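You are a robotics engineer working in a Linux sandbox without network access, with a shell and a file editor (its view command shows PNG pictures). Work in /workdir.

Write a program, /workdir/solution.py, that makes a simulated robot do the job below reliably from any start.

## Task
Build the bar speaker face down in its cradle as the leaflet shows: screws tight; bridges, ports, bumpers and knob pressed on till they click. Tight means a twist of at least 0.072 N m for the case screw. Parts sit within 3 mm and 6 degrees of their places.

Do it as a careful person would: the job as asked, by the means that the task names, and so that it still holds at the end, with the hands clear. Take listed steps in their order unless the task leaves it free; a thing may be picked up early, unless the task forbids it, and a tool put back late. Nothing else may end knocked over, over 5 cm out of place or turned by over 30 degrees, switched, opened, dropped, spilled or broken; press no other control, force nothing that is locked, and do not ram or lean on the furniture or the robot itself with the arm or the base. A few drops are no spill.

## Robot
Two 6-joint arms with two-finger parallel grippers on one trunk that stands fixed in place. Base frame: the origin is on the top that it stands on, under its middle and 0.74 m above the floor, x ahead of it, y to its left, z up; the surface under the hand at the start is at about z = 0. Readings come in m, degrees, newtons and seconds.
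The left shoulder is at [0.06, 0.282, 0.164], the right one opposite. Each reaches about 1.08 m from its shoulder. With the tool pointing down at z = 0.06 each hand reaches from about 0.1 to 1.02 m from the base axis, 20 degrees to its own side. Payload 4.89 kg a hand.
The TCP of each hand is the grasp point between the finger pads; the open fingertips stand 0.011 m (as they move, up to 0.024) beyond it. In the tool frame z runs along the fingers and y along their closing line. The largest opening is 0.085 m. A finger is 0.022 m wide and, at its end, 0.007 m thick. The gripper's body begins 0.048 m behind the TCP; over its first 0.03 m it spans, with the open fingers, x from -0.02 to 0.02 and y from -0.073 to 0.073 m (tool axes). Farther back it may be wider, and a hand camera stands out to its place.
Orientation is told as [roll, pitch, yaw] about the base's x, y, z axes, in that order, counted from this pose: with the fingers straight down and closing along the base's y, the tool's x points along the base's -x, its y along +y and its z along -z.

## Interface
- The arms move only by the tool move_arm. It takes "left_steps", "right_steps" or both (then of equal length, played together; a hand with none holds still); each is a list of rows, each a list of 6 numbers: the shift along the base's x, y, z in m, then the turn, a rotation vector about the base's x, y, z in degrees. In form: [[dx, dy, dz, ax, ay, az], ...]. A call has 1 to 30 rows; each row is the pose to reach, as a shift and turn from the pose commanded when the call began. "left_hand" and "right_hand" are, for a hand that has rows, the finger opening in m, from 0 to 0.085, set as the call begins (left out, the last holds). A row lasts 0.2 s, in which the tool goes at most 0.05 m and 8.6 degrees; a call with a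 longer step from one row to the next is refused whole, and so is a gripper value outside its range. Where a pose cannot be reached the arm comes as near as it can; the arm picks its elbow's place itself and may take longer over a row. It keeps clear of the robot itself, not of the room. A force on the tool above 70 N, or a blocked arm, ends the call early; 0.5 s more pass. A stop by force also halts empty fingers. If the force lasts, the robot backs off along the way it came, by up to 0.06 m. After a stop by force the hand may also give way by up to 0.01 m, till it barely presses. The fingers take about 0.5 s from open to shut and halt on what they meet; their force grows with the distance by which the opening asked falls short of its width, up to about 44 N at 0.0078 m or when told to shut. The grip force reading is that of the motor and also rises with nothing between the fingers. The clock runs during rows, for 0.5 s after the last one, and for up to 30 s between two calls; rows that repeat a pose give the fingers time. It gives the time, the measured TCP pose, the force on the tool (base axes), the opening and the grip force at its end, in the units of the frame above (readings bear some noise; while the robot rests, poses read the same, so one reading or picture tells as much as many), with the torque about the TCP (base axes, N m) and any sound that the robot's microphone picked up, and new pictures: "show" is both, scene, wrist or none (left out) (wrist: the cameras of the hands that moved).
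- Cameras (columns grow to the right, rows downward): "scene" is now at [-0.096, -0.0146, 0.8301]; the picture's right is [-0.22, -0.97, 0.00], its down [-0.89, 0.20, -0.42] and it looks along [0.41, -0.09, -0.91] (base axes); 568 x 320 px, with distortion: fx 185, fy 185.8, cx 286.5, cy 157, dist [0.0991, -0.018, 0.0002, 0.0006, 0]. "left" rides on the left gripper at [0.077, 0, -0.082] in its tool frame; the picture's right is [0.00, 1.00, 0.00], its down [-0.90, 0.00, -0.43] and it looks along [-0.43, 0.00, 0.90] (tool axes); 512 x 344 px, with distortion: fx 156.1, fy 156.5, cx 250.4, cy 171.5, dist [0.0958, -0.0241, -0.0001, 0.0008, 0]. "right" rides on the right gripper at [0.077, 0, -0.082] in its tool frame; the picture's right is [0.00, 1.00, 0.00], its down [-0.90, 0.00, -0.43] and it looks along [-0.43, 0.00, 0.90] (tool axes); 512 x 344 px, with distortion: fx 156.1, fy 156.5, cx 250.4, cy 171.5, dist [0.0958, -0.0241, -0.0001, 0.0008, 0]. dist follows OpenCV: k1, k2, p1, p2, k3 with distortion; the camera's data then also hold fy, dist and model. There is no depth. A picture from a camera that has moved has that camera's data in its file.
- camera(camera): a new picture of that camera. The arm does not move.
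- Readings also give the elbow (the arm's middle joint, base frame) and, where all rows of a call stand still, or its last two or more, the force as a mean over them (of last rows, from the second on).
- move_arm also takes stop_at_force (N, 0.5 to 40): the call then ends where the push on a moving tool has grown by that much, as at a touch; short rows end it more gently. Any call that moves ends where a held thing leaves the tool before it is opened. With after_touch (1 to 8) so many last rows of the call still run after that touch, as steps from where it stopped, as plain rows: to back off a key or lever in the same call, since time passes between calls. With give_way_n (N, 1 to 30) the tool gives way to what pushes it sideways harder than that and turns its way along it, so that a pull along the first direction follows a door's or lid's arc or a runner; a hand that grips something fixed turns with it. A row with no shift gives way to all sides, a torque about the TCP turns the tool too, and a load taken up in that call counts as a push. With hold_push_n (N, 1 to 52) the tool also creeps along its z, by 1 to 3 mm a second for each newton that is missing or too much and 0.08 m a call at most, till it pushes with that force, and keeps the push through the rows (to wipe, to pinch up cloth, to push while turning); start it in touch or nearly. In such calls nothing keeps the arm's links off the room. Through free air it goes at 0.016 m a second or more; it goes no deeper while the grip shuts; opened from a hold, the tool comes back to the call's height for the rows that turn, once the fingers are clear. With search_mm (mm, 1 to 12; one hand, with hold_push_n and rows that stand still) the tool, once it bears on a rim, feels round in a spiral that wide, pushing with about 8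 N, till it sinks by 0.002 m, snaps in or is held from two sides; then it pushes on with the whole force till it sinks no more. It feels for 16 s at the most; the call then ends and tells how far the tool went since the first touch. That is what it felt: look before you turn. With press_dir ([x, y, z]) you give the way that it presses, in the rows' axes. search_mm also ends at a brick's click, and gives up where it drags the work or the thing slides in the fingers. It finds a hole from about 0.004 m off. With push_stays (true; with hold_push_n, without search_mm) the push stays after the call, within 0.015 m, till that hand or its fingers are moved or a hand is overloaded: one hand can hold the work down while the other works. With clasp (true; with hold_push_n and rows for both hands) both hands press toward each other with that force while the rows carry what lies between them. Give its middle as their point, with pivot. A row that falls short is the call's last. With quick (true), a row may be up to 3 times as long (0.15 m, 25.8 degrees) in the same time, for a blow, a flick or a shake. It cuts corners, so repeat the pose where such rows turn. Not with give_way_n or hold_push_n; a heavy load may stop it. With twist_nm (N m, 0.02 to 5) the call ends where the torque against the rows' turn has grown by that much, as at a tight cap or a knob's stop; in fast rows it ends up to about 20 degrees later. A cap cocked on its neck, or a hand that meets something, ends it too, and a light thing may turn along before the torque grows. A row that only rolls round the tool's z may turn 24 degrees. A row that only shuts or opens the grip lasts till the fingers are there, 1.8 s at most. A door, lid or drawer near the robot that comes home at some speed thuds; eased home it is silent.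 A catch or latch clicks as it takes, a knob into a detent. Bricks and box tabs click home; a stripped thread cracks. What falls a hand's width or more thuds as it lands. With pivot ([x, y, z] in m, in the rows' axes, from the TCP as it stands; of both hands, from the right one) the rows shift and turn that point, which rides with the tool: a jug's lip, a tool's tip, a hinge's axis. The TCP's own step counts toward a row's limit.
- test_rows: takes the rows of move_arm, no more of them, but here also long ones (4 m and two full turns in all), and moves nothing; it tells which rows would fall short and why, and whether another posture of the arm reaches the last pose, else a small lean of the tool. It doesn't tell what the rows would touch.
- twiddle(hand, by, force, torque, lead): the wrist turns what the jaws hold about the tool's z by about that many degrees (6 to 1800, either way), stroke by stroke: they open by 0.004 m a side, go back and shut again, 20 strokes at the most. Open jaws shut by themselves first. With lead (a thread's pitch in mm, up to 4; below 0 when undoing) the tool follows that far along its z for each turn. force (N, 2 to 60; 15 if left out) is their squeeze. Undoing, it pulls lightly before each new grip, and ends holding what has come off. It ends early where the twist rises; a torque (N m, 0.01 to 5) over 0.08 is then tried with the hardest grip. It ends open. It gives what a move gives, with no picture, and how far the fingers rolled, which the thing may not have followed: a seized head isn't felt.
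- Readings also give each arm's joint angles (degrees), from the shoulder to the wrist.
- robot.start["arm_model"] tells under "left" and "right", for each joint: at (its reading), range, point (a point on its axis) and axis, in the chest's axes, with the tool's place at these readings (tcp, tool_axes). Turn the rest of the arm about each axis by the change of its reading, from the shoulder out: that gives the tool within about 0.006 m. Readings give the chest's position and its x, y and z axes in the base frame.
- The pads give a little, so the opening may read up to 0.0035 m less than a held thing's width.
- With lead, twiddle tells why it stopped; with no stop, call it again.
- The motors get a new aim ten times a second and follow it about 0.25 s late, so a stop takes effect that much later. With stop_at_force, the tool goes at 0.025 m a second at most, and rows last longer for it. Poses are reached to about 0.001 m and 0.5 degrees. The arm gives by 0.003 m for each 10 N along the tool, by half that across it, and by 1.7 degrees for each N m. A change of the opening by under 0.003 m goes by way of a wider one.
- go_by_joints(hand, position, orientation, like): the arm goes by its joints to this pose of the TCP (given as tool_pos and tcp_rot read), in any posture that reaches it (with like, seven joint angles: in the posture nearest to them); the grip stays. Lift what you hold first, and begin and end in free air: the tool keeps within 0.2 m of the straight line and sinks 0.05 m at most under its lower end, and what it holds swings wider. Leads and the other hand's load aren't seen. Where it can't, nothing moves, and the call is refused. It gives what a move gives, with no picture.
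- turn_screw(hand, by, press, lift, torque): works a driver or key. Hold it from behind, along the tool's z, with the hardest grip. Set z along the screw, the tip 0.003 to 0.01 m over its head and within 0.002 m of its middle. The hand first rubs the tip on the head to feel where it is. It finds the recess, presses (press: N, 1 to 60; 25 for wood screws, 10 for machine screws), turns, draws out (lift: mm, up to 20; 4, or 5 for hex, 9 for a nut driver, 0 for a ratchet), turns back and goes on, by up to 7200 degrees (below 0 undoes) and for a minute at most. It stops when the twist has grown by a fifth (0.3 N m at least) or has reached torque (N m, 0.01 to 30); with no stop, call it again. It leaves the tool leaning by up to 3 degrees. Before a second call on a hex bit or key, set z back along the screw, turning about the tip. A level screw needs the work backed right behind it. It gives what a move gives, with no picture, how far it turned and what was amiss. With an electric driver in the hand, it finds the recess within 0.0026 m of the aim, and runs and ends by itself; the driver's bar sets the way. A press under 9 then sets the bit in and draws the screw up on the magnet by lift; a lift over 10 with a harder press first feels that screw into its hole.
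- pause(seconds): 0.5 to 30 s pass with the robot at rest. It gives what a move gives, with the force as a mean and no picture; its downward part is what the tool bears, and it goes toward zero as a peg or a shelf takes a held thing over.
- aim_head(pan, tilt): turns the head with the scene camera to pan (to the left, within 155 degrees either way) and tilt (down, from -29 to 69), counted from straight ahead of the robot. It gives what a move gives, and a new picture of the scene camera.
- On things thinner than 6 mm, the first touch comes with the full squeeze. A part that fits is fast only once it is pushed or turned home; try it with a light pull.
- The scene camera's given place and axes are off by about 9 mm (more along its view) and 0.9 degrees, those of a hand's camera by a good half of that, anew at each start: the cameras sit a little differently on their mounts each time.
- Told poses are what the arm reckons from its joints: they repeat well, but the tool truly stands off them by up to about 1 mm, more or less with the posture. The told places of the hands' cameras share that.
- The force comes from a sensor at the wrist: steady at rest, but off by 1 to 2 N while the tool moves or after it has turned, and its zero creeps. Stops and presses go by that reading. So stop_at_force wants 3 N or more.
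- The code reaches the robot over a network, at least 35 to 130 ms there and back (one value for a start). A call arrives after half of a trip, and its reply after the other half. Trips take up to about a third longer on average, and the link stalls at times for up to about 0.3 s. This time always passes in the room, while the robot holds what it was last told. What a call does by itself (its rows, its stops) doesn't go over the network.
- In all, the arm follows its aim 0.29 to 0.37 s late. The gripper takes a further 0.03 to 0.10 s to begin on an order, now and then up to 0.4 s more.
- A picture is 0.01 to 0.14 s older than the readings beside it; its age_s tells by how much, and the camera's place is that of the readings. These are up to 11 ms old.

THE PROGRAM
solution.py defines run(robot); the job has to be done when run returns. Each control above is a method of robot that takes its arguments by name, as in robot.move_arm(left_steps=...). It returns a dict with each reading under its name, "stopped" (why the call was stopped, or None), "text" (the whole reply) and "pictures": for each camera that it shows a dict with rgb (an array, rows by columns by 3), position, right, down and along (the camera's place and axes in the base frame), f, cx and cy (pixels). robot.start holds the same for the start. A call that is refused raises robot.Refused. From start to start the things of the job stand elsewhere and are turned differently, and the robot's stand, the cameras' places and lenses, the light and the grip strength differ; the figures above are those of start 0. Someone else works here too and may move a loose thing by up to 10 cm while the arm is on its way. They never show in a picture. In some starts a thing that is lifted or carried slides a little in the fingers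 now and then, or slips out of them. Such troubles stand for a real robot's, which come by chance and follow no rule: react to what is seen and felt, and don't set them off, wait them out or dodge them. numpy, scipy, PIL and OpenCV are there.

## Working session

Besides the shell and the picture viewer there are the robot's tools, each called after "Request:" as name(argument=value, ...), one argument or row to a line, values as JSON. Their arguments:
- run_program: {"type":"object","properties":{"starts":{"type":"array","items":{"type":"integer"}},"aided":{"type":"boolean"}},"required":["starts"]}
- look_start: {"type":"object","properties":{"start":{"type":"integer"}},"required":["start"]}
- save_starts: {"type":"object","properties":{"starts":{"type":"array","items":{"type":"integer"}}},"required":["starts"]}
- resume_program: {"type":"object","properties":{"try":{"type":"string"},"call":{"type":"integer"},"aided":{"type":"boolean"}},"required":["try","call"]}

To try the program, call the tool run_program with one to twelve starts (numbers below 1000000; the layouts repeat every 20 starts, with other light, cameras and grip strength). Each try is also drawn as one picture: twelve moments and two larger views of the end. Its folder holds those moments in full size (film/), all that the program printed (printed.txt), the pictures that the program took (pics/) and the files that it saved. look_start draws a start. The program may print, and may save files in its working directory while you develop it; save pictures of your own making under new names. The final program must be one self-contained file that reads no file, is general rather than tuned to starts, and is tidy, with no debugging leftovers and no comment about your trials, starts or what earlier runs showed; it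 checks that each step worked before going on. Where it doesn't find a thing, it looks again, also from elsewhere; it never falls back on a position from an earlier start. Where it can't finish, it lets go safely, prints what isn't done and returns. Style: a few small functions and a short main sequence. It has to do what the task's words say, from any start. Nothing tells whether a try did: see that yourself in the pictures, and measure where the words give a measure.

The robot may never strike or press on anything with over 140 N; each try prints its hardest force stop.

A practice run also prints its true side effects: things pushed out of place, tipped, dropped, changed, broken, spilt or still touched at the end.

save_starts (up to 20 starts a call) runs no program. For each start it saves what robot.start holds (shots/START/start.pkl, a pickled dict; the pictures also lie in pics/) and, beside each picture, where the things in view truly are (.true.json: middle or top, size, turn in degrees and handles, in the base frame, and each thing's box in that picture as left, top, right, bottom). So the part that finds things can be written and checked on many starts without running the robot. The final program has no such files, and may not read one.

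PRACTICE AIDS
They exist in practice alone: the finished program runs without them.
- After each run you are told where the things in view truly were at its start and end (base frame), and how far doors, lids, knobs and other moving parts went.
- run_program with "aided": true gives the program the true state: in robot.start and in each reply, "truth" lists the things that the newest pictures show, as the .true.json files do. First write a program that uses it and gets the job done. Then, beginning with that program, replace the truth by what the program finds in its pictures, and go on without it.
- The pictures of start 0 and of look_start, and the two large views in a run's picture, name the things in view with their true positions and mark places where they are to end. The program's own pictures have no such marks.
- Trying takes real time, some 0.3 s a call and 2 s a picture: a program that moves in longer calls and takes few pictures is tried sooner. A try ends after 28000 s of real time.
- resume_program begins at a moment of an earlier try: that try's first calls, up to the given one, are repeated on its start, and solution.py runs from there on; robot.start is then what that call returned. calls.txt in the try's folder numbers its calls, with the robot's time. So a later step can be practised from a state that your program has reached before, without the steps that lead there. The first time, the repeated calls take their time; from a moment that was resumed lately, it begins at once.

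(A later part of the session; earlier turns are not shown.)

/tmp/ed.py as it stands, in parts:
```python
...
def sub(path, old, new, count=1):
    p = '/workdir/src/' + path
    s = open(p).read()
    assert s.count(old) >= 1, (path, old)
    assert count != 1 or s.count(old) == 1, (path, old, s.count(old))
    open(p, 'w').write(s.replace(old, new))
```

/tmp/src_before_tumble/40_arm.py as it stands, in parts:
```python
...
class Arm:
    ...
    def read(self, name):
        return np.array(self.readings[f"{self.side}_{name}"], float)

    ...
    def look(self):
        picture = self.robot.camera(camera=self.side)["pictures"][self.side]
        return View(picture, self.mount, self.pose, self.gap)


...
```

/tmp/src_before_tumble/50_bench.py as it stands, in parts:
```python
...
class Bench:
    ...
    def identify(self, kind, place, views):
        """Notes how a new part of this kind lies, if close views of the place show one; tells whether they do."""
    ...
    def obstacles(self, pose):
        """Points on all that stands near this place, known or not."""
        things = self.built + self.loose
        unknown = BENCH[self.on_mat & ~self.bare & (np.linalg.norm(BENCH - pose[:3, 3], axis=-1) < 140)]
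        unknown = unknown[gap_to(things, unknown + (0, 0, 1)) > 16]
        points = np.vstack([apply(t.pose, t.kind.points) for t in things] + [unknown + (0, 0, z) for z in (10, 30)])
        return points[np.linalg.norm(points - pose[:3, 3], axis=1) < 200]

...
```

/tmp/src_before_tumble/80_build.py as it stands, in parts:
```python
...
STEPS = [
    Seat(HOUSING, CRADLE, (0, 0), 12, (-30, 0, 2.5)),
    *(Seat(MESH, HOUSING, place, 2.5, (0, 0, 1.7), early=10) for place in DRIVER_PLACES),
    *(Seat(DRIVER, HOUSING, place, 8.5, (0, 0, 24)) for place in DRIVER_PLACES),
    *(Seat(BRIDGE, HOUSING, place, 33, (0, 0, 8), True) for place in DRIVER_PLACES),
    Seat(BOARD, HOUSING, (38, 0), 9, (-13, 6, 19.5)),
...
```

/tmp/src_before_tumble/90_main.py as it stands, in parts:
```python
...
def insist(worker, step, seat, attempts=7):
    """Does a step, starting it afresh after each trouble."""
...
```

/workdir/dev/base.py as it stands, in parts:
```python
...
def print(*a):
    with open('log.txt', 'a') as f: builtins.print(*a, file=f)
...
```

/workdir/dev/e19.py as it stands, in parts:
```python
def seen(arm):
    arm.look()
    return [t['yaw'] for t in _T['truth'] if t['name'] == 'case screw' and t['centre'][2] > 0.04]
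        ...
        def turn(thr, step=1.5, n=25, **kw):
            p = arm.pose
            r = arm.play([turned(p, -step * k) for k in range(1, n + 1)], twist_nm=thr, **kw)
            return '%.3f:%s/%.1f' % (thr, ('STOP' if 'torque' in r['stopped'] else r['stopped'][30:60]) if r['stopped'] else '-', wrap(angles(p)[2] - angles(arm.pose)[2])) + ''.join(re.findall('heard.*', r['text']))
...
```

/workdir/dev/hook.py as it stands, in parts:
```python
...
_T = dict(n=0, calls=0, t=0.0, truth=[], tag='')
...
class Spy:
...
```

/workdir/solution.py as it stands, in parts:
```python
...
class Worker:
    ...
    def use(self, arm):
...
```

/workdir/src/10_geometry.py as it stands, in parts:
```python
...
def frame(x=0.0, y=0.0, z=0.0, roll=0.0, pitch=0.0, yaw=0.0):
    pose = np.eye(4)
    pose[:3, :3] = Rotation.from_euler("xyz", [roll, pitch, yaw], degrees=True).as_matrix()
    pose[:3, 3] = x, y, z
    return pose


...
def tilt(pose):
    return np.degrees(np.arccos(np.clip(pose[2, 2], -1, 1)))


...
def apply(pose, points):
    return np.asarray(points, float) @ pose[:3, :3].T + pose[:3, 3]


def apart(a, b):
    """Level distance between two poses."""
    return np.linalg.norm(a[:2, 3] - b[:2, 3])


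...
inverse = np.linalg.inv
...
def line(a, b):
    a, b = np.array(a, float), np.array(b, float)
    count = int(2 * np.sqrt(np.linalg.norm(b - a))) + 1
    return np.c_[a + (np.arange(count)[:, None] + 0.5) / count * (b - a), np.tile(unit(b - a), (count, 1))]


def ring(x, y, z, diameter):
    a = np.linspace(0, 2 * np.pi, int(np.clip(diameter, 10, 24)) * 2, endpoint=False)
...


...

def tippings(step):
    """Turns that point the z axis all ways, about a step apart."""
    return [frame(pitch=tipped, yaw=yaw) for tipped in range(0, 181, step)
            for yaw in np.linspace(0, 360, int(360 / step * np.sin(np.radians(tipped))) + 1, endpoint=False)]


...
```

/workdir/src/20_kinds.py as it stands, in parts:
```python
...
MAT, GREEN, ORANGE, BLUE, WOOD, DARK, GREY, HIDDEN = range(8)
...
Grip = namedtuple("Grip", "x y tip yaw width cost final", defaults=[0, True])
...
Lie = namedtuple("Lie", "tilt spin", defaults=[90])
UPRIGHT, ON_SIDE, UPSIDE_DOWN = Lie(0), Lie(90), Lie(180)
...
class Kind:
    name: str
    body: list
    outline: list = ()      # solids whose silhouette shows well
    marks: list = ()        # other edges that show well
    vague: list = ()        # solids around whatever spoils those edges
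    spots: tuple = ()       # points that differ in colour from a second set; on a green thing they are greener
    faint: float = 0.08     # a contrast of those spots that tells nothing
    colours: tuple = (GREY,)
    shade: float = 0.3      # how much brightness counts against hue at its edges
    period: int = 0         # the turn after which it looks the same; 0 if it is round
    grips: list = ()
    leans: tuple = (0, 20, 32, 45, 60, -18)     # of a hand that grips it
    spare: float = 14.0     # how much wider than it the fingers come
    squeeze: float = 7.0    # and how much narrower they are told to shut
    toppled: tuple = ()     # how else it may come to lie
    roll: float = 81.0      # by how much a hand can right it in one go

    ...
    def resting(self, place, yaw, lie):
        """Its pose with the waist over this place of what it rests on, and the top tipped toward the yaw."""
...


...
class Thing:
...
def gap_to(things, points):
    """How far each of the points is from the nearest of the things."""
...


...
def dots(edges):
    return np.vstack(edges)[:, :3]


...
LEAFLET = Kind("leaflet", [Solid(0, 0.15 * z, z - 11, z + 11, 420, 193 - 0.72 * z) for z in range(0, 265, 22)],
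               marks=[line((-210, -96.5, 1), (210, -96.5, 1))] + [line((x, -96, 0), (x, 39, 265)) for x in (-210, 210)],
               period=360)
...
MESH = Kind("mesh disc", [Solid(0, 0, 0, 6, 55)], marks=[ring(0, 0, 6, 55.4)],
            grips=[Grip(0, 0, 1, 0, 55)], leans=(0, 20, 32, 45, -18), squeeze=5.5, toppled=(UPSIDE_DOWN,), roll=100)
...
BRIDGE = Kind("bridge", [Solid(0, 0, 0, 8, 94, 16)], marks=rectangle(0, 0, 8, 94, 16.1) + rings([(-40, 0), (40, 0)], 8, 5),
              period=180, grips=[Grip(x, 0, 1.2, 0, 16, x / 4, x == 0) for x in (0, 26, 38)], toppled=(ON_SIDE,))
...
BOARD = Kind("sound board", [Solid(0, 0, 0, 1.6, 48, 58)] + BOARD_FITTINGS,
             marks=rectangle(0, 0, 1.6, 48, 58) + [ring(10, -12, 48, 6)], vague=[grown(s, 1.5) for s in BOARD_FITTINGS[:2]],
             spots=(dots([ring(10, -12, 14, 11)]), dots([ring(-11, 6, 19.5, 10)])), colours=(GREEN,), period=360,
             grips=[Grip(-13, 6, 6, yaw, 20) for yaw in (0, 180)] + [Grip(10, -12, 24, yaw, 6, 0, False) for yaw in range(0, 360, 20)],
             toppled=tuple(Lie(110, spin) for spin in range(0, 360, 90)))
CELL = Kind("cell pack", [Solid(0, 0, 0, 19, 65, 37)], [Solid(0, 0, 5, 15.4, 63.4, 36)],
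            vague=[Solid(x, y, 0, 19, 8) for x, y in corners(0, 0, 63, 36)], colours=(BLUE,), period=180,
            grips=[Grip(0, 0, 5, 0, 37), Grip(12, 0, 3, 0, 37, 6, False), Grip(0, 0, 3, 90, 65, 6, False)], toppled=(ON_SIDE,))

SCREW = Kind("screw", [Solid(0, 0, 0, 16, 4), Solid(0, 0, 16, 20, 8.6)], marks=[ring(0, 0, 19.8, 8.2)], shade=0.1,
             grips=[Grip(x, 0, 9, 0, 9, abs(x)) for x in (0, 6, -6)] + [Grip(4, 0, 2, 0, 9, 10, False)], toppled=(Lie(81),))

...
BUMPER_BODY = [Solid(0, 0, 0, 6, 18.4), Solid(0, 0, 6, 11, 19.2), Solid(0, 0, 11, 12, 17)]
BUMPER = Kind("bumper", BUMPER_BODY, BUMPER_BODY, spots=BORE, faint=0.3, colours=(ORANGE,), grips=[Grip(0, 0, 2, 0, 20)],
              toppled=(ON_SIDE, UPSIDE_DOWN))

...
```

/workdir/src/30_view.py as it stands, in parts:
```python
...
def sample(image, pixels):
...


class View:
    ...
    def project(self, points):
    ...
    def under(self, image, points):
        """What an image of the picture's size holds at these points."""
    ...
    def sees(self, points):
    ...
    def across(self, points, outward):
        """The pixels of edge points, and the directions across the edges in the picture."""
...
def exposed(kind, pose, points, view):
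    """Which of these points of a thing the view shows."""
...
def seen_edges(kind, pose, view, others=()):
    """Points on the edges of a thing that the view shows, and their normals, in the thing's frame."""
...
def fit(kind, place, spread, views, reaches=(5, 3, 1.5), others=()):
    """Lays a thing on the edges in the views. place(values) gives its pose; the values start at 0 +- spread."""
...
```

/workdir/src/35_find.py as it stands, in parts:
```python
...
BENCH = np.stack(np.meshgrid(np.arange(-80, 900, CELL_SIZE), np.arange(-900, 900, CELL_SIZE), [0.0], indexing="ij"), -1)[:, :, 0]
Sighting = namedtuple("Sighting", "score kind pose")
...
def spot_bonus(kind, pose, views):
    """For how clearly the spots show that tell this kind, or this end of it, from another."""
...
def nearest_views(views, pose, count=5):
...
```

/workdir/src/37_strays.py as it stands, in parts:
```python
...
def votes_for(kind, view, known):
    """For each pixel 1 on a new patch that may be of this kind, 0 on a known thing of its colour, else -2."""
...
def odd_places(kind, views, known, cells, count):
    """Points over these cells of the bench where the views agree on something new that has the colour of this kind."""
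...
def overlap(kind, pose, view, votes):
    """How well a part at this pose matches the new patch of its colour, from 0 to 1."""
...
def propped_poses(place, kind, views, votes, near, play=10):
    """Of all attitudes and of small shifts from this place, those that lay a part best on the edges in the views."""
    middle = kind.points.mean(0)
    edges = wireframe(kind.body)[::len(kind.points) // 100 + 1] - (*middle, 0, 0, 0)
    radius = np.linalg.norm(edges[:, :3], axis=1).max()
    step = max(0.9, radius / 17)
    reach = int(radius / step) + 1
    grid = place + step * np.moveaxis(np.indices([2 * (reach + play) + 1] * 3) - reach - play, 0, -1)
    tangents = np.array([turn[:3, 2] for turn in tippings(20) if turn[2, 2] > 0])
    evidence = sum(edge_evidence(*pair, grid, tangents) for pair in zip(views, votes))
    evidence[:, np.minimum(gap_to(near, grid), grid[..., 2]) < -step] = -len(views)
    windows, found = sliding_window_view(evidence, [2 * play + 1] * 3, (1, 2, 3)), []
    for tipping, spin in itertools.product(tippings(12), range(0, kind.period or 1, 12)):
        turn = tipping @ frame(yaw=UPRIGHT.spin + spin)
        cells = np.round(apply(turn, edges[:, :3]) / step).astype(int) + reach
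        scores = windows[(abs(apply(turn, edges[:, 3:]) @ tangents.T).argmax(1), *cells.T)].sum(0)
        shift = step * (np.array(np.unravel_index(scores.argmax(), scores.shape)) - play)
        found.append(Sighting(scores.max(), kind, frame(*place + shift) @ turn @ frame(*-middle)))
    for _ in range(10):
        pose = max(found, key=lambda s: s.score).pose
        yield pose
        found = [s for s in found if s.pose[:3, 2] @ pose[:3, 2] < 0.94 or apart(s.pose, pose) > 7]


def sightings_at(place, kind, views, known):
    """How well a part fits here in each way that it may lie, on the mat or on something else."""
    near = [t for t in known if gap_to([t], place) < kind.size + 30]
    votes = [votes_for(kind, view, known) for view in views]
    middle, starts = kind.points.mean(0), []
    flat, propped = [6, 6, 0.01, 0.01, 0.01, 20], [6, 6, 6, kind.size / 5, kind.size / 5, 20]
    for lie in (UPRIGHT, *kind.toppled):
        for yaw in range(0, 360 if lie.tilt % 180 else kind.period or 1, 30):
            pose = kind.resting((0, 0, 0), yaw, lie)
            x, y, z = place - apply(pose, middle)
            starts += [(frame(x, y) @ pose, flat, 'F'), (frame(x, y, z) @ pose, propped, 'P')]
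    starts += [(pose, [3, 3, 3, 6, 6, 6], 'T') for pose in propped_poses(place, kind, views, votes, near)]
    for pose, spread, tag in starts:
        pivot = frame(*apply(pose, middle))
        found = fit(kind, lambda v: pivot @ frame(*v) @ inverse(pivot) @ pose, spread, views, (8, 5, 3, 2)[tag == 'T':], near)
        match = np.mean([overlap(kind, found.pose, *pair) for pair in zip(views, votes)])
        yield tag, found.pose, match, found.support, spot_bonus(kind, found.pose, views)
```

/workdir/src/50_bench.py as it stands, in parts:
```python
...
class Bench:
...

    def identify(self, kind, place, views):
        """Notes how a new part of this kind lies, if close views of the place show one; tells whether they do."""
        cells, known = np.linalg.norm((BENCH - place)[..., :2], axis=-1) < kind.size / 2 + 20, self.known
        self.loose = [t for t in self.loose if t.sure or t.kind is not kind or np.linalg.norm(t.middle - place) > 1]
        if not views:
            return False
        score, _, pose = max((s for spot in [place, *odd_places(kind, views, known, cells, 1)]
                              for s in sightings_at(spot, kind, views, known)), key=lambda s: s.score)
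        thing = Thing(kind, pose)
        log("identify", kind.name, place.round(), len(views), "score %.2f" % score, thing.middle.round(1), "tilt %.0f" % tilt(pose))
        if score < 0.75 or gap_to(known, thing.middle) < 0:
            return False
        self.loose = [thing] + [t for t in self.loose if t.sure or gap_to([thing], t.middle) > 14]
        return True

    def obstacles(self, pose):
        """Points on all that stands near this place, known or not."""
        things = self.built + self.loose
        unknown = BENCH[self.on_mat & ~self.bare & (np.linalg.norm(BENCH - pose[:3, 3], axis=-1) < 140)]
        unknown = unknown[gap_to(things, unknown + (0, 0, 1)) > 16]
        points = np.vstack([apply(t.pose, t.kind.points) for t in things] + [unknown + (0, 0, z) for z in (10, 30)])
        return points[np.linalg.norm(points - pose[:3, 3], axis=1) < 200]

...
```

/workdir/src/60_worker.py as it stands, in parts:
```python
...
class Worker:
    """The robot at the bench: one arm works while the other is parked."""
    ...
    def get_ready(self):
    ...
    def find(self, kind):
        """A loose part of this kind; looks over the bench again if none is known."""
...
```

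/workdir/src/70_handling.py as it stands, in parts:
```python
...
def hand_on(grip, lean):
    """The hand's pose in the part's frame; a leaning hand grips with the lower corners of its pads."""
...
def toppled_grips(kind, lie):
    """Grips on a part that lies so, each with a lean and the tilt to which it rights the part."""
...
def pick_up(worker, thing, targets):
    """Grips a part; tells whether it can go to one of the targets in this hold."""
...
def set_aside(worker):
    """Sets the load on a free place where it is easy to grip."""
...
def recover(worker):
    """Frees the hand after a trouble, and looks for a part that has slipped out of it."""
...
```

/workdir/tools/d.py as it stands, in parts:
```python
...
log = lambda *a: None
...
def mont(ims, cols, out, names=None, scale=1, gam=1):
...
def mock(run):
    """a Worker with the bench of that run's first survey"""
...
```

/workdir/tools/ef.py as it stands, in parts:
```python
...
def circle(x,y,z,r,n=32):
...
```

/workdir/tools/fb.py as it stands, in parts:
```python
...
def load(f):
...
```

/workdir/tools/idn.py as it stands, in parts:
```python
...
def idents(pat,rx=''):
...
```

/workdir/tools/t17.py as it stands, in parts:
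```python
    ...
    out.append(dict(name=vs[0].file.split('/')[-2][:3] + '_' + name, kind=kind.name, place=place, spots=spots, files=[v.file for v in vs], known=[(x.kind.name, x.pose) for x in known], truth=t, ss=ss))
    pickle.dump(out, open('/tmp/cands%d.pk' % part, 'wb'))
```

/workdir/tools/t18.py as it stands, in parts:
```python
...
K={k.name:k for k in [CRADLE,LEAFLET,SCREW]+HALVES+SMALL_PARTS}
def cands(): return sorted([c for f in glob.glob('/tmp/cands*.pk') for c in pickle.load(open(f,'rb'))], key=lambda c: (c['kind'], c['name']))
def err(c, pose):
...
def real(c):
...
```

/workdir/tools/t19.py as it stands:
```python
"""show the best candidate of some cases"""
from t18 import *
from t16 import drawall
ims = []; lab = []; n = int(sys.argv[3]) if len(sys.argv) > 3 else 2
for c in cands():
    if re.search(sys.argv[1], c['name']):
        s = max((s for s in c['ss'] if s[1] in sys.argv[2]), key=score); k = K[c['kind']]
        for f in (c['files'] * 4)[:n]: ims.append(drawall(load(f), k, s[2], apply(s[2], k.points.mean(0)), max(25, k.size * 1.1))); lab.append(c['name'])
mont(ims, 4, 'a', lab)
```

View /workdir/v/a.png

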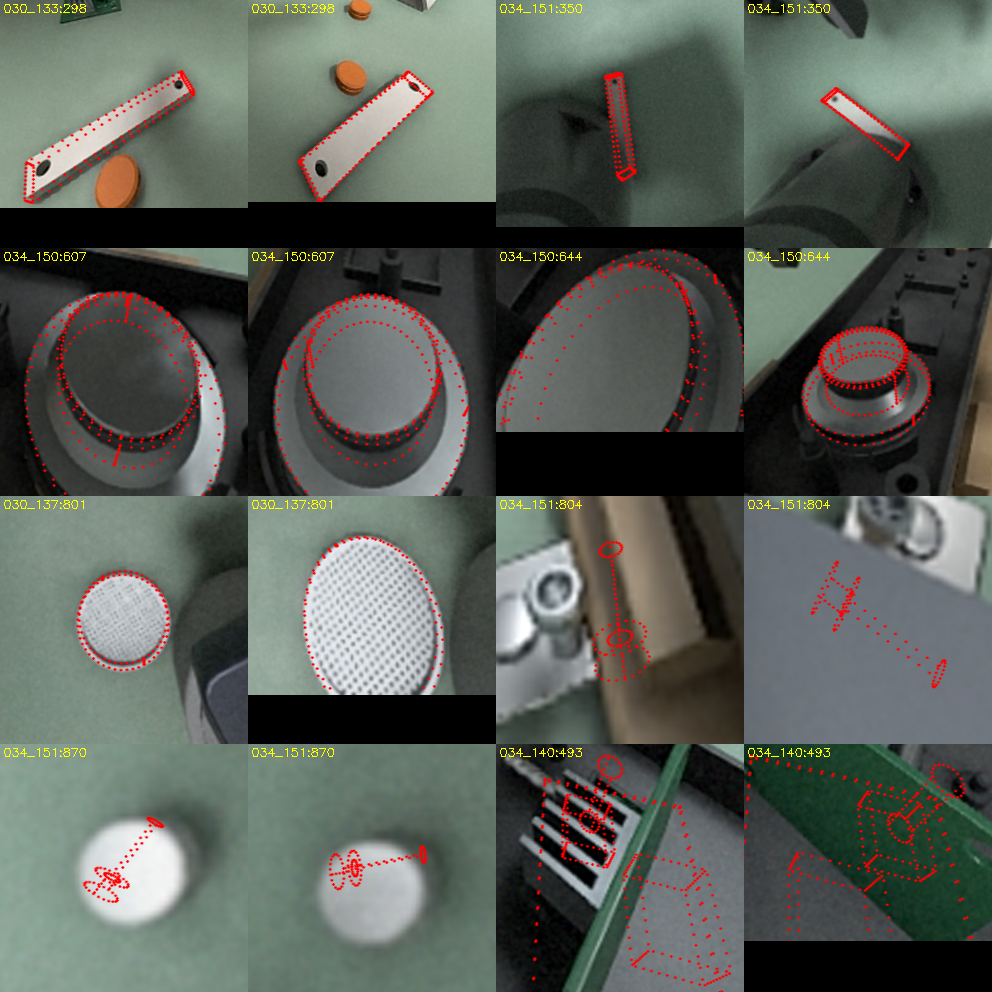

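```bash
cd /workdir/tools && cat > t20.py <<'EOF'
from t18 import *
def edge_match(kind, pose, views, near):
    e = []
    for view in views:
        points, outward = seen_edges(kind, pose, view, near)
        if len(points):
            there = apply(pose, points)
            _, normal = view.across(there, outward @ pose[:3, :3].T)
            e.append((view.under(view.grain, there) * (normal @ (1, -1j)) ** 2).real)
    e = np.concatenate(e) if e else np.zeros(0)
    return e.sum() / (len(e) + 15)
part = int(sys.argv[1]); cs = pickle.load(open('/tmp/cands%d.pk' % part, 'rb'))
for c in cs:
    vs = [load(f) for f in c['files']]; k = K[c['kind']]; known = [Thing(K[n], p) for n, p in c['known']]
    near = [t for t in known if gap_to([t], c['place']) < k.size + 30]
    fs = sorted(glob.glob(os.path.dirname(c['files'][0]) + '/v*.pkl')); i = fs.index(c['files'][0])
    tr = [t for f in fs[max(0, i - 3):i + len(vs) + 2] for t in pickle.load(open(f, 'rb'))['truth'] if 'centre' in t and t['name'].split()[-1] == k.name.split()[-1]]
    tr = [t for t in tr if np.linalg.norm(np.array(t['centre']) * 1000 - c['place']) < 20 + 0.6 * k.size and gap_to([x for x in known if x.kind is k], np.array(t['centre']) * 1000) > 0]
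    c['truth'] = c['truth'] if real(c) else tr[0] if tr else None
    ss = []
    for s in c['ss']:
        pts = apply(s[2], k.points); g = np.minimum(gap_to(near, pts), pts[:, 2]); buried = np.mean(g < -2)
        if s[3] + s[4] > 0.5: ss.append(s[:6] + (edge_match(k, s[2], vs, near) if buried < 0.3 else 0, buried, g.min()))
    c['ss'] = ss or [c['ss'][0][:6] + (0, 0, 0)]
pickle.dump(cs, open('/tmp/cands%d.pk' % part, 'wb'))
EOF
time (python t20.py 0 & python t20.py 1; wait); cat > t21.py <<'EOF'
from t18 import *
def score(s):
    k, tag, pose, match, sup, spots, edge, buried, gap = s
    return match + edge + (0.5 if tilt(pose) < 55 else 1.5 * (tilt(pose) > 150)) * spots - 0.1 * (tag != 'F') - 2 * buried - 0.2 * (gap > 4)
if __name__ == '__main__':
  cs = cands(); T = sys.argv[1]
  best = lambda c: max([s for s in c['ss'] if s[1] in T] or c['ss'], key=score)
  for c in cs:
    if c['truth']:
        s = best(c); e = err(c, s[2])
        if score(s) < 0.95 or e[0] > 3.5 or 12 < e[1] < 120: print(c['name'], c['kind'][:5], int(c['truth']['centre'][2]*1000), c['truth']['tilt'], '%s %.2f e%.0f t%.0f m%.2f s%.2f E%.2f b%.2f' % (s[1], score(s), *e, s[3], s[4], s[6], s[7]))
  for kind in K:
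    f = sorted([(round(score(s), 2), s[1], s[3], s[6], c['name']) for c in cs if c['kind'] == kind and not c['truth'] for s in [best(c)]], reverse=True)
    if f: print('FALSE', kind, len(f), ' '.join('%.2f%s m%.2f E%.2f %s |' % x for x in f[:5]))
EOF
python t21.py FT
```

```text
027_113:724 bumpe 12 65 F 1.44 e2 t25 m0.84 s0.41 E0.60 b0.00
034_157:707 bumpe 9 0 T 0.94 e21 t40 m0.77 s0.51 E0.44 b0.09
034_157:728 bumpe 9 0 T 0.70 e21 t44 m0.72 s0.60 E0.33 b0.12
034_150:607 drive 39 0 T 0.92 e1 t0 m0.03 s0.87 E0.84 b0.00
030_137:1398 mesh  3 0 T 1.45 e4 t172 m0.70 s0.79 E0.84 b0.00
034_158:263 mesh  34 158 T 0.66 e3 t17 m0.39 s0.58 E0.37 b0.00
034_159:252 mesh  33 24 T 0.92 e1 t130 m0.29 s0.78 E0.73 b0.00
034_159:288 mesh  33 24 T 0.53 e7 t14 m0.22 s0.56 E0.42 b0.00
034_159:641 mesh  33 24 T 0.53 e8 t12 m0.19 s0.49 E0.44 b0.00
034_159:825 mesh  33 24 T 0.53 e6 t15 m0.20 s0.43 E0.43 b0.00
027_113:853 screw 3 81 F 0.92 e1 t0 m0.73 s0.59 E0.19 b0.00
028_111:313 screw 3 81 T 0.85 e1 t2 m0.63 s0.72 E0.32 b0.00
028_111:327 screw 3 81 F 0.86 e2 t0 m0.61 s0.64 E0.25 b0.00
028_111:520 screw 3 81 F 0.88 e1 t0 m0.58 s0.54 E0.30 b0.00
034_151:1049 screw 14 0 T 0.72 e1 t1 m0.27 s0.86 E0.56 b0.00
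034_151:1209 screw 14 0 T 0.70 e0 t4 m0.29 s0.77 E0.51 b0.00
034_151:1473 screw 14 0 T 0.70 e4 t19 m0.26 s0.85 E0.54 b0.00
034_151:804 screw 14 0 T 0.73 e0 t5 m0.27 s0.83 E0.56 b0.00
034_140:493 sound 36 98 T 0.50 e4 t1 m0.29 s0.45 E0.32 b0.00
034_140:572 sound 36 98 T 0.49 e4 t0 m0.25 s0.49 E0.33 b0.00
034_140:652 sound 36 98 T 0.44 e29 t37 m0.10 s0.61 E0.47 b0.01
034_140:664 sound 36 98 T 0.83 e4 t0 m0.58 s0.40 E0.35 b0.00
034_140:806 sound 36 98 T 0.53 e5 t0 m0.29 s0.45 E0.35 b0.00
034_159:1625 sound 54 20 T 0.87 e0 t1 m0.27 s0.54 E0.55 b0.00
034_159:1729 sound 54 20 T 0.81 e1 t2 m0.26 s0.44 E0.49 b0.00
034_159:1873 sound 54 20 T 0.94 e3 t3 m0.40 s0.53 E0.49 b0.00
034_159:1913 sound 54 20 T 0.81 e1 t1 m0.26 s0.51 E0.50 b0.00
FALSE screw 83 0.60F m0.43 E0.17 034_151:998 | 0.60F m0.41 E0.18 034_151:855 | 0.59F m0.42 E0.16 034_151:1173 | 0.59F m0.42 E0.17 034_151:725 | 0.58F m0.42 E0.16 034_151:1343 |
FALSE mesh disc 130 1.02T m0.71 E0.41 030_137:1681 | 1.01T m0.73 E0.39 034_159:727 | 1.01T m0.71 E0.40 030_137:929 | 1.01T m0.71 E0.41 030_137:478 | 1.01T m0.66 E0.45 034_159:924 |
FALSE driver 5 1.13T m0.50 E0.75 034_158:1095 | 1.13T m0.20 E0.88 034_150:644 | 1.11T m0.54 E0.68 034_158:1161 | 0.69T m0.52 E0.31 034_158:1128 | 0.17F m0.02 E0.00 034_158:1173 |
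FALSE port 2 1.64F m0.81 E0.83 034_157:1117 | 0.18T m0.10 E0.17 029_118:435 |
FALSE knob 4 1.79F m0.84 E0.49 029_118:557 | 1.56F m0.87 E0.69 034_151:1741 | 1.50F m0.86 E0.64 034_151:1702 | 1.20F m0.68 E0.52 029_118:516 |
real	1m11.162s
user	2m16.057s
sys	0m1.334s
```

```bash
cd /workdir/tools && sed -i 's/from t18 import \*/from t21 import */' t19.py && python t19.py '137:1681|159:727|158:1095|157:707|140:493|113:724|118:516|157:1117' FT
```

```text
(no output)
```

View /workdir/v/a.png

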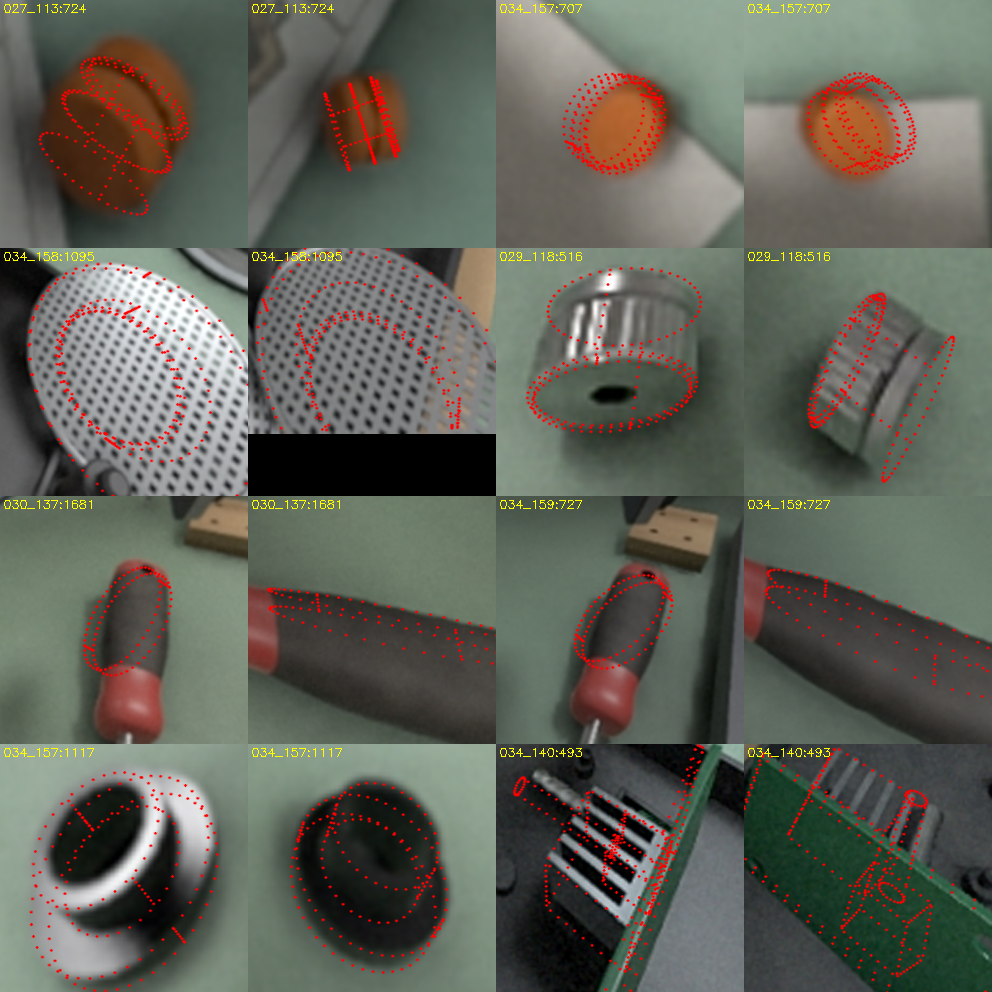

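```bash
cd /workdir/tools && cat > t22.py <<'EOF'
from t21 import *
def rough(v, pose, pts):
    c = sample(v.rgb, v.project(apply(pose, pts[exposed(MESH, pose, pts, v)]))).sum(1)
    return np.mean(abs(np.diff(c, 2))) / c.mean()
n = 0
for c in cands():
    if c['kind'] == 'mesh disc' and c['truth']:
        s = max(c['ss'], key=score); p = s[2]
        if err(c, p)[0] > 2.5: continue
        if c['truth']['tilt'] == 0:
            n += 1
            if n % 3: continue
        if tilt(p) > 90: p = p @ frame(z=6, roll=180)
        vs = [load(f) for f in c['files']]; vs = [v for v in vs if v.sees(apply(p, (0,0,6)))]
        print(c['name'], c['truth']['tilt'], np.array([np.mean([rough(v, p, dots([ring(0, 0, 6, D)])) for v in vs]) for D in (36, 44, 47, 49, 50, 51, 52)]), int(np.mean([np.linalg.norm(v.eye - p[:3, 3]) for v in vs])))
LABEL = dots([line((-12, y, 19), (12, y, 19)) for y in (-8, -5, 5, 8)]); PLAIN = dots([line((x, -9, 19), (x, 9, 19)) for x in (-21, 21)])
from dataclasses import replace
for r in ['030_start13%d' % i for i in range(8)]:
    w = mock(r); out = []
    for t in w.bench.loose:
        vs = nearest_views(w.views, t.pose, 3)
        if t.kind is MESH: out.append(np.array([np.mean([rough(v, t.pose, dots([ring(0, 0, 6, D)])) for v in vs]) for D in (36, 50)]))
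        if t.kind is CELL:
            cs = [[sample(v.rgb, v.project(apply(t.pose, q))).mean(0) for q in (LABEL, PLAIN)] for v in vs]
            out.append(('cell', np.array([np.linalg.norm(3 * (a - b) - 2 * np.mean(a - b)) / np.linalg.norm(a + b) for a, b in cs])))
    print(r, *out)
EOF
python t22.py
```

```text
030_137:1102 0 [0.08 0.1  0.1  0.1  0.09 0.07 0.05] 215
030_137:1600 0 [0.16 0.18 0.18 0.17 0.15 0.11 0.07] 210
030_137:1978 0 [0.13 0.11 0.15 0.14 0.14 0.11 0.08] 204
030_137:415 0 [0.17 0.15 0.17 0.19 0.14 0.1  0.08] 220
030_137:801 0 [0.15 0.16 0.19 0.17 0.14 0.11 0.07] 209
034_150:246 20 [0.4  0.33 0.37 0.48 0.33 0.17 0.09] 129
034_150:316 0 [0.32 0.35 0.3  0.28 0.21 0.18 0.16] 139
034_150:426 0 [0.44 0.34 0.39 0.29 0.26 0.23 0.21] 130
034_150:538 0 [0.37 0.45 0.37 0.3  0.23 0.21 0.22] 131
034_157:255 0 [0.08 0.11 0.14 0.14 0.1  0.07 0.06] 159
034_158:237 158 [0.43 0.4  0.36 0.28 0.2  0.2  0.13] 120
034_158:299 158 [0.44 0.47 0.39 0.28 0.22 0.19 0.15] 117
034_158:391 158 [0.26 0.19 0.17 0.2  0.26 0.28 0.17] 129
034_158:437 158 [0.38 0.25 0.32 0.25 0.28 0.25 0.19] 122
034_158:564 158 [0.43 0.35 0.36 0.38 0.38 0.31 0.19] 117
034_158:681 158 [0.38 0.33 0.32 0.31 0.33 0.3  0.19] 121
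034_158:753 158 [0.42 0.35 0.36 0.35 0.34 0.26 0.17] 117
034_158:844 158 [0.28 0.16 0.15 0.22 0.21 0.26 0.2 ] 129
034_159:204 24 [0.26 0.18 0.23 0.23 0.21 0.14 0.1 ] 124
034_159:252 24 [0.21 0.24 0.2  0.25 0.2  0.16 0.1 ] 125
034_159:342 24 [0.29 0.32 0.3  0.3  0.28 0.13 0.07] 131
034_159:551 24 [0.31 0.35 0.25 0.32 0.31 0.16 0.07] 131
034_159:900 24 [0.31 0.33 0.26 0.31 0.29 0.15 0.08] 130
030_start130 [0.02 0.04] [0.03 0.04] ('cell', array([0.29, 0.29, 0.32], dtype=float32))
030_start131 [0.03 0.04] ('cell', array([0.26, 0.31, 0.28], dtype=float32)) [0.03 0.04]
030_start132 [0.07 0.09] [0.07 0.11] ('cell', array([0.24, 0.34], dtype=float32))
030_start133 [0.1  0.15] [0.16 0.14] ('cell', array([0.3 , 0.28, 0.3 ], dtype=float32))
030_start134 [0.02 0.04] [0.03 0.04] ('cell', array([0.18, 0.31, 0.33], dtype=float32))
030_start135 [0.12 0.14] [0.14 0.14] ('cell', array([0.3 , 0.17, 0.32], dtype=float32))
030_start136 [0.1  0.11] [0.13 0.15] ('cell', array([0.28, 0.27, 0.3 ], dtype=float32))
030_start137 [0.08 0.09] [0.08 0.06] ('cell', array([0.27, 0.33, 0.34], dtype=float32))
```

```bash
cd /workdir/tools && cat > t22.py <<'EOF'
from t21 import *
def rough(v, pose, D):
    x, y, _ = apply(inverse(pose), v.eye)
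    arc = apply(pose @ frame(yaw=np.degrees(np.arctan2(y, x))), ring(0, 0, 6, D)[16:33, :3])
    c = sample(v.rgb, v.project(arc)).sum(1)
    return np.mean(abs(np.diff(c, 2))) / c.mean() * v.sees(arc).all()
n = 0
for c in cands():
    if c['kind'] == 'mesh disc' and c['truth']:
        if c['truth']['tilt'] == 0:
            n += 1
            if n % 3: continue
        vs = [load(f) for f in c['files']]; row = []
        for up in (True, False):
            s = max((s for s in c['ss'] if (tilt(s[2]) < 90) == up), key=score, default=None)
            if s is None or err(c, s[2])[0] > 2.5: continue
            p = s[2] if up else s[2] @ frame(z=6, roll=180)
            r = np.array([sum(rough(v, p, D) for v in vs) for D in (32, 38, 47, 48, 49, 50, 51)])
            row.append(r[2:] / r[:2].mean())
        if row: print(c['name'], c['truth']['tilt'], *row, int(np.mean([np.linalg.norm(v.eye - p[:3, 3]) for v in vs])))
EOF
python t22.py; python - <<'EOF'
from t21 import *
ims=[]
for c in cands():
    if c['name'] in ('034_159:551', '034_158:237', '034_157:255'):
        s = max(c['ss'], key=score); p = s[2] if tilt(s[2]) < 90 else s[2] @ frame(z=6, roll=180)
        for f in c['files'][:4]:
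            v = load(f); x, y, _ = apply(inverse(p), v.eye)
            g = np.stack(np.meshgrid(np.linspace(-31, 31, 248), np.linspace(-31, 31, 248), [6.], indexing='ij'), -1)[:, :, 0]
            im = np.ascontiguousarray(sample(v.rgb, v.project(apply(p @ frame(yaw=np.degrees(np.arctan2(y, x))), g))))
            for D in (49, 55): cv2.circle(im, (124, 124), D * 2, (255, 0, 0), 1)
            ims.append(im)
mont(ims, 4, 'a')
EOF
```

```text
030_137:1102 0 [0.84 0.75 0.63 0.69 0.47] 215
030_137:1588 0 [1.18 0.93 0.86 0.8  0.61] [1.02 0.93 1.   0.81 0.55] 204
030_137:1939 0 [0.82 0.78 0.87 0.71 0.57] [1.11 1.06 0.81 0.66 0.56] 216
030_137:406 0 [1.43 1.25 0.98 0.72 0.53] [1.36 1.05 0.95 0.78 0.62] 205
030_137:789 0 [0.9  0.76 0.51 0.39 0.35] [0.98 0.67 0.53 0.53 0.47] 204
030_137:994 0 [0.82 0.84 0.65 0.43 0.31] 209
034_150:210 20 [0.55 0.39 0.52 0.44 0.4 ] 129
034_150:246 20 [0.57 0.53 0.43 0.34 0.33] 129
034_150:316 0 [0.77 0.68 0.58 0.57 0.44] [0.89 0.79 0.69 0.6  0.41] 139
034_150:426 0 [0.51 0.56 0.55 0.56 0.43] [0.55 0.52 0.5  0.45 0.51] 130
034_150:538 0 [0.44 0.48 0.48 0.53 0.32] [0.55 0.46 0.46 0.41 0.38] 131
034_157:255 0 [2.6  2.94 2.56 1.91 1.46] [2.6  2.76 2.52 1.92 1.43] 159
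034_158:237 158 [0.61 0.45 0.56 0.52 0.47] [0.43 0.44 0.52 0.45 0.47] 120
034_158:299 158 [0.61 0.65 0.55 0.47 0.53] [0.53 0.47 0.47 0.57 0.65] 117
034_158:391 158 [0.77 0.8  0.76 0.78 0.83] [0.84 0.84 0.78 0.84 0.88] 129
034_158:437 158 [0.54 0.61 0.63 0.64 0.69] 122
034_158:564 158 [0.55 0.59 0.5  0.53 0.63] [0.59 0.62 0.63 0.69 0.72] 116
034_158:681 158 [0.55 0.47 0.63 0.66 0.61] [1.12 1.33 1.38 1.42 1.72] 121
034_158:753 158 [0.46 0.48 0.4  0.38 0.37] [1.15 1.06 1.11 1.13 1.33] 115
034_158:844 158 [0.78 0.82 0.94 1.08 1.14] [0.72 0.81 0.94 1.08 1.1 ] 129
034_159:204 24 [0.71 0.86 0.67 0.54 0.45] [0.77 0.91 0.8  0.68 0.62] 125
034_159:252 24 [0.8  0.63 0.47 0.43 0.39] [0.97 0.84 0.55 0.47 0.44] 125
034_159:342 24 [0.45 0.39 0.37 0.35 0.43] [0.49 0.39 0.41 0.41 0.54] 131
034_159:551 24 [0.37 0.35 0.33 0.42 0.42] [0.42 0.42 0.43 0.44 0.47] 131
034_159:900 24 [0.43 0.44 0.45 0.36 0.35] [0.46 0.49 0.45 0.39 0.34] 130
```

View /workdir/v/a.png

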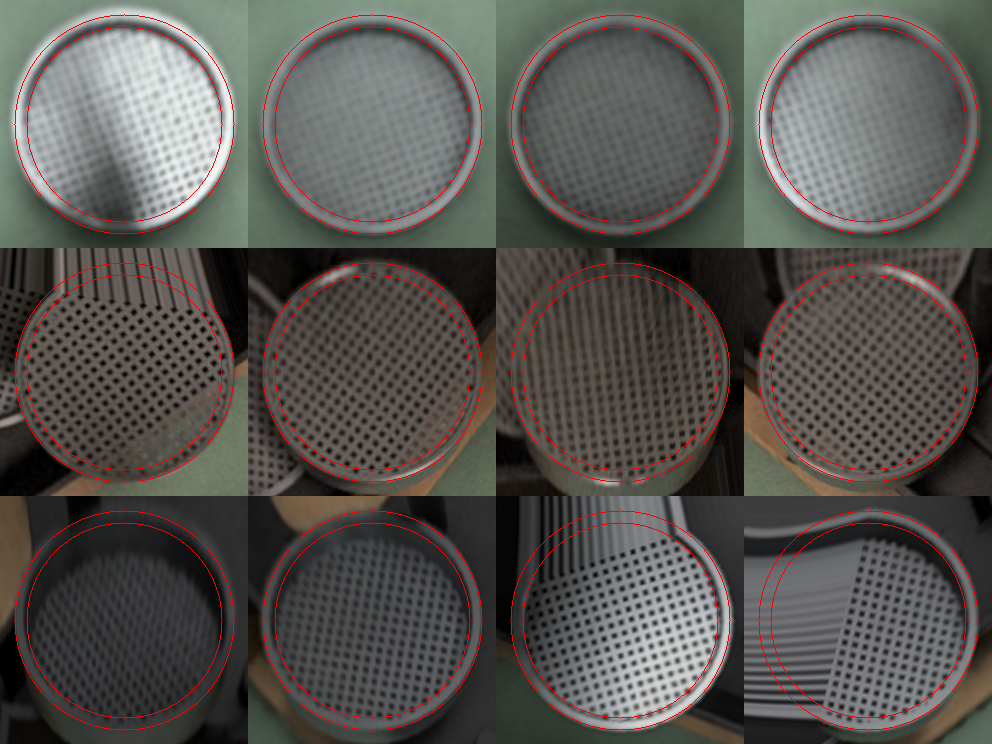

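```bash
cd /workdir && cat > tools/p.py <<'EOF'
from ed import sub
s = open('/workdir/src/37_strays.py').read()
s = s[:s.index('def sightings_at(')] + '''def edge_match(kind, pose, views, near):
    """How well the views show the edges of a part at this pose, from 0 for chance to 1."""
    matches = []
    for view in views:
        points, outward = seen_edges(kind, pose, view, near)
        _, normal = view.across(apply(pose, points), outward @ pose[:3, :3].T)
        matches += list((view.under(view.grain, apply(pose, points)) * (normal @ (1, -1j)) ** 2).real)
    return sum(matches) / (len(matches) + 15)


def rim_bonus(pose, views):
    """A mesh disc shows the dark inside of its far rim only if it lies the right way up."""
    face, valleys = pose @ frame(z=6, roll=180) if tilt(pose) > 90 else pose, []
    for view in views:
        x, y, _ = apply(inverse(face), view.eye)
        arcs = apply(face @ frame(yaw=np.degrees(np.arctan2(y, x))), [ring(0, 0, 6, size)[19:30, :3] for size in range(36, 56)])
        if view.sees(arcs).all():
            light = sample(view.rgb, view.project(arcs)).mean((1, 2))
            valleys.append(max(1 - light[k] / min(light[:k].mean(), light[k:].max()) for k in range(10, 17)))
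    log("rim", np.array(valleys))
    return np.clip(2 * np.mean(valleys or 0.1) - 0.14, -0.15, 0.15) * np.sign(pose[2, 2])


def sighting(kind, pose, views, votes, near):
    """Scores a pose by colour, by edges, by what tells top from bottom, and by whether a part can rest so."""
    score = np.mean([overlap(kind, pose, *pair) for pair in zip(views, votes)]) * 0.6 + edge_match(kind, pose, views, near) * 1.4
    score += rim_bonus(pose, views) if kind is MESH else spot_bonus(kind, pose, views) * (0.5 + (tilt(pose) > 150))
    points = apply(pose, kind.points)
    gaps = np.minimum(gap_to([t for t in near if t.kind is not LEAFLET], points), points[:, 2])
    return Sighting(score - 2 * np.mean(gaps < -2) - 0.2 * (gaps.min() > 4) - kind.proof, kind, pose)


def sightings_at(place, kind, views, known):
    """How well a part fits here in each way that it may lie, on the mat or on something else; above 0 it is there."""
    near = [t for t in known if gap_to([t], place) < kind.size + 30]
    votes = [votes_for(kind, view, known) for view in views]
    middle = kind.points.mean(0)
    for lie in (UPRIGHT, *kind.toppled):
        for yaw in range(0, 360 if lie.tilt % 180 else kind.period or 1, 30):
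            pose = kind.resting((0, 0, 0), yaw, lie)
            shift = frame(*(place - apply(pose, middle))[:2])
            found = fit(kind, lambda v: shift @ frame(v[0], v[1], yaw=v[2]) @ pose, [6, 6, 20], views, (8, 5, 3, 2), near)
            yield sighting(kind, found.pose, views, votes, near)
    for pose in propped_poses(place, kind, views, votes, near):
        found = fit(kind, lambda v: pose @ frame(*middle + v[:3], *v[3:]) @ frame(*-middle), [3, 3, 3, 6, 6, 6], views, (5, 3, 2), near)
        yield Sighting(sighting(kind, found.pose, views, votes, near).score - 0.1, kind, found.pose)
'''
open('/workdir/src/37_strays.py', 'w').write(s)
sub('37_strays.py', 'play=10', 'play=12')
sub('37_strays.py', '''    for tipping, spin in itertools.product(tippings(12), range(0, kind.period or 1, 12)):''',
 '''    steepest = max(lie.tilt for lie in kind.toppled) + 20
    for tipping, spin in itertools.product(tippings(12, steepest), range(0, kind.period or 1, 12)):''')
sub('37_strays.py', 'for turn in tippings(20) if turn[2, 2] > 0]', 'for turn in tippings(20, 90)]')
sub('10_geometry.py', '''def tippings(step):
    """Turns that point the z axis all ways, about a step apart."""
    return [frame(pitch=tipped, yaw=yaw) for tipped in range(0, 181, step)''', '''def tippings(step, steepest):
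    """Turns that tip the z axis all ways, about a step apart."""
    return [frame(pitch=tipped, yaw=yaw) for tipped in range(0, min(steepest, 180) + 1, step)''')
sub('20_kinds.py', '''    shade: float = 0.3 ''', '''    proof: float = 0.95     # the score that a stray one needs, so that nothing else of its colour is taken for it
    shade: float = 0.3 ''')
sub('20_kinds.py', 'colours=(GREEN,), period', 'colours=(GREEN,), proof=0.45, period')
sub('20_kinds.py', '''colours=(BLUE,), period=180,''', '''colours=(BLUE,), proof=0.6, period=180,
            spots=(dots([line((-12, y, 19), (12, y, 19)) for y in (-8, -5, 5, 8)]), dots([line((x, -9, 19), (x, 9, 19)) for x in (-21, 21)])),''')
sub('20_kinds.py', '''Grip(0, 0, 3, 90, 65, 6, False)], toppled=(ON_SIDE,))''', '''Grip(0, 0, 3, 90, 65, 6, False)],
            toppled=(ON_SIDE, UPSIDE_DOWN))''')
sub('20_kinds.py', 'colours=(ORANGE,), grips=[Grip(0, 0, 2, 0, 20)],\n             ', 'colours=(ORANGE,), proof=0.8,\n              grips=[Grip(0, 0, 2, 0, 20)],')
sub('20_kinds.py', 'shade=0.1,', 'shade=0.1, proof=0.6,')
sub('20_kinds.py', 'toppled=(Lie(81),))', 'toppled=(Lie(81), UPSIDE_DOWN))')
s = open('/workdir/src/50_bench.py').read()
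a, b = s.index('    def identify('), s.index('    def obstacles(')
s = s[:a] + '''    def identify(self, kind, place, views):
        """Notes how a new part lies, if close views of the place show one; tells whether it is of this kind."""
        cells, known = np.linalg.norm((BENCH - place)[..., :2], axis=-1) < kind.size / 2 + 20, self.known
        kinds = {kind, *(t.kind for t in self.loose if not t.sure and t.kind is not SCREW and gap_to([t], place) < 8)}
        self.loose = [t for t in self.loose if t.sure or t.kind is not kind or np.linalg.norm(t.middle - place) > 1]
        if not views:
            return False
        spots = [place, *odd_places(kind, views, known, cells, 1)]
        best = max((s for spot, guess in itertools.product(spots, kinds) for s in sightings_at(spot, guess, views, known)),
                   key=lambda s: s.score)
        thing = Thing(best.kind, best.pose)
        log("identify", kind.name, "" if best.kind is kind else "AS " + best.kind.name, place.round(), len(views), "score %.2f" % best.score, thing.middle.round(1), "tilt %.0f" % tilt(best.pose))
        if best.score < 0 or gap_to(known, thing.middle) < 0:
            return False
        self.loose = [thing] + [t for t in self.loose if t.sure or gap_to([thing], t.middle) > 14]
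        return best.kind is kind

''' + s[b:]
open('/workdir/src/50_bench.py', 'w').write(s)
EOF
cd tools && python p.py; cat > t17.py <<'EOF'
"""t17.py runpat regex part parts : identify offline against the truth"""
from idn import *
import d
part, parts = int(sys.argv[3]), int(sys.argv[4]); seen = []
for name,kind,place,vs,known,t in idents(*sys.argv[1:3]):
    if not vs: continue
    run = vs[0].file.split('/')[-2]
    if sum(r == run and k is kind and np.linalg.norm(p - place) < 30 for r, k, p in seen) >= 3: continue
    seen.append((run, kind, place))
    if len(seen) % parts != part: continue
    t0 = time.time(); ss, spots = best(kind, place, vs, known); s = ss[0]
    fs = sorted(glob.glob(os.path.dirname(vs[0].file) + '/v*.pkl')); i = fs.index(vs[0].file)
    tr = [t for f in fs[max(0, i - 3):i + len(vs) + 1] for t in pickle.load(open(f, 'rb'))['truth'] if 'centre' in t and t['name'].split()[-1] == kind.name.split()[-1]]
    tr = [t for t in tr if np.linalg.norm(np.array(t['centre']) * 1000 - place) < 20 + 0.6 * kind.size and gap_to([x for x in known if x.kind is kind], np.array(t['centre']) * 1000) > 0]
    rim = []
    if kind is MESH: d.log = lambda *a: rim.append(a[1]); rim_bonus(s.pose, vs); d.log = lambda *a: None
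    r = [x.score for x in ss if x.pose[:3,2]@s.pose[:3,2]<0.5][:1] or [-9]
    if tr:
        t = tr[-1]; e = np.linalg.norm(apply(s.pose,(0,0,kind.points[:,2].max()/2))-np.array(t['centre'])*1000); dt = abs(tilt(s.pose) - t['tilt'])
        ok = s.score > 0.1 and e < 3 and (dt < 12 or kind is BRIDGE and dt > 170) and s.score - r[0] > 0.03
        print('ok' if ok else 'BAD', run[:3], name, kind.name[:5], int(t['centre'][2] * 1000), t['tilt'], '%.2f (%.2f) e%.0f t%.0f' % (s.score, r[0], e, dt), *rim, '%.0fs' % (time.time() - t0), flush=True)
    else: print('no' if s.score < -0.1 else 'FALSE', run[:3], name, kind.name[:5], '%.2f' % s.score, flush=True)
EOF
cd ..; cat > dev/e30.py <<'EOF'

import os
def run(robot):
    global hands_on
    try:
        worker = Worker(Spy(robot)); worker.get_ready(); b = worker.bench; start = int(os.getcwd().split('start')[-1]); real = hands_on
        def truth(kind): return [(*(np.array(t['centre']) * 1000).round().astype(int).tolist(), t['tilt']) for t in _T['truth'] if t['name'].split()[-1] == kind.name.split()[-1] and 'centre' in t]
        def spoil(kind, spin, to):
            """rolls an upright part over"""
            global hands_on
            def hands_on(thing):
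                now = 0 if tilt(thing.pose) < 55 else -90
                lie = max([Lie(now, spin), Lie(now, spin + 180)], key=lambda lie: kind.resting((0, 0, 0), 0, lie)[2, :3] @ thing.pose[2, :3] + 0.01 * (lie.spin == spin))
                for grip, lean, _ in toppled_grips(kind, lie)[:1]:
                    yield grip, lean, inverse(kind.resting((0, 0, 0), 0, lie)) @ hand_on(grip, lean), Lie(to, lie.spin)
            log('===== spoil', kind.name, to)
            try: pick_up(worker, worker.find(kind), [])
            finally: hands_on = real
            worker.load.origin = worker.load.origin @ frame(roll=180); set_aside(worker)
        for i, seat in enumerate(STEPS[:10]):
            try:
                if i in (1, 2): spoil(MESH, 90, -100)
                if i == 5: spoil(BRIDGE, 0, -100)
                if i == 7: spoil(BOARD, start % 4 * 90, -100)
                if i == 8: spoil(CELL, 90, -81); spoil(CELL, 90, -165)
            except Trouble as e: log('TROUBLE', e); recover(worker)
            try: insist(worker, install, seat, 3)
            except Trouble as e: log('NOTE GAVE UP', e); recover(worker)
            worker.arm.look(); log('NOTE done', truth(seat.kind))
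        worker.use(None)
    except Exception: log('CRASH', traceback.format_exc())
EOF
./build.sh dev/e30.py; cd tools; nohup python t17.py '0[23]*' '' 0 1 > /tmp/t17.txt 2>&1 &
```

```text
1859 solution.py
```

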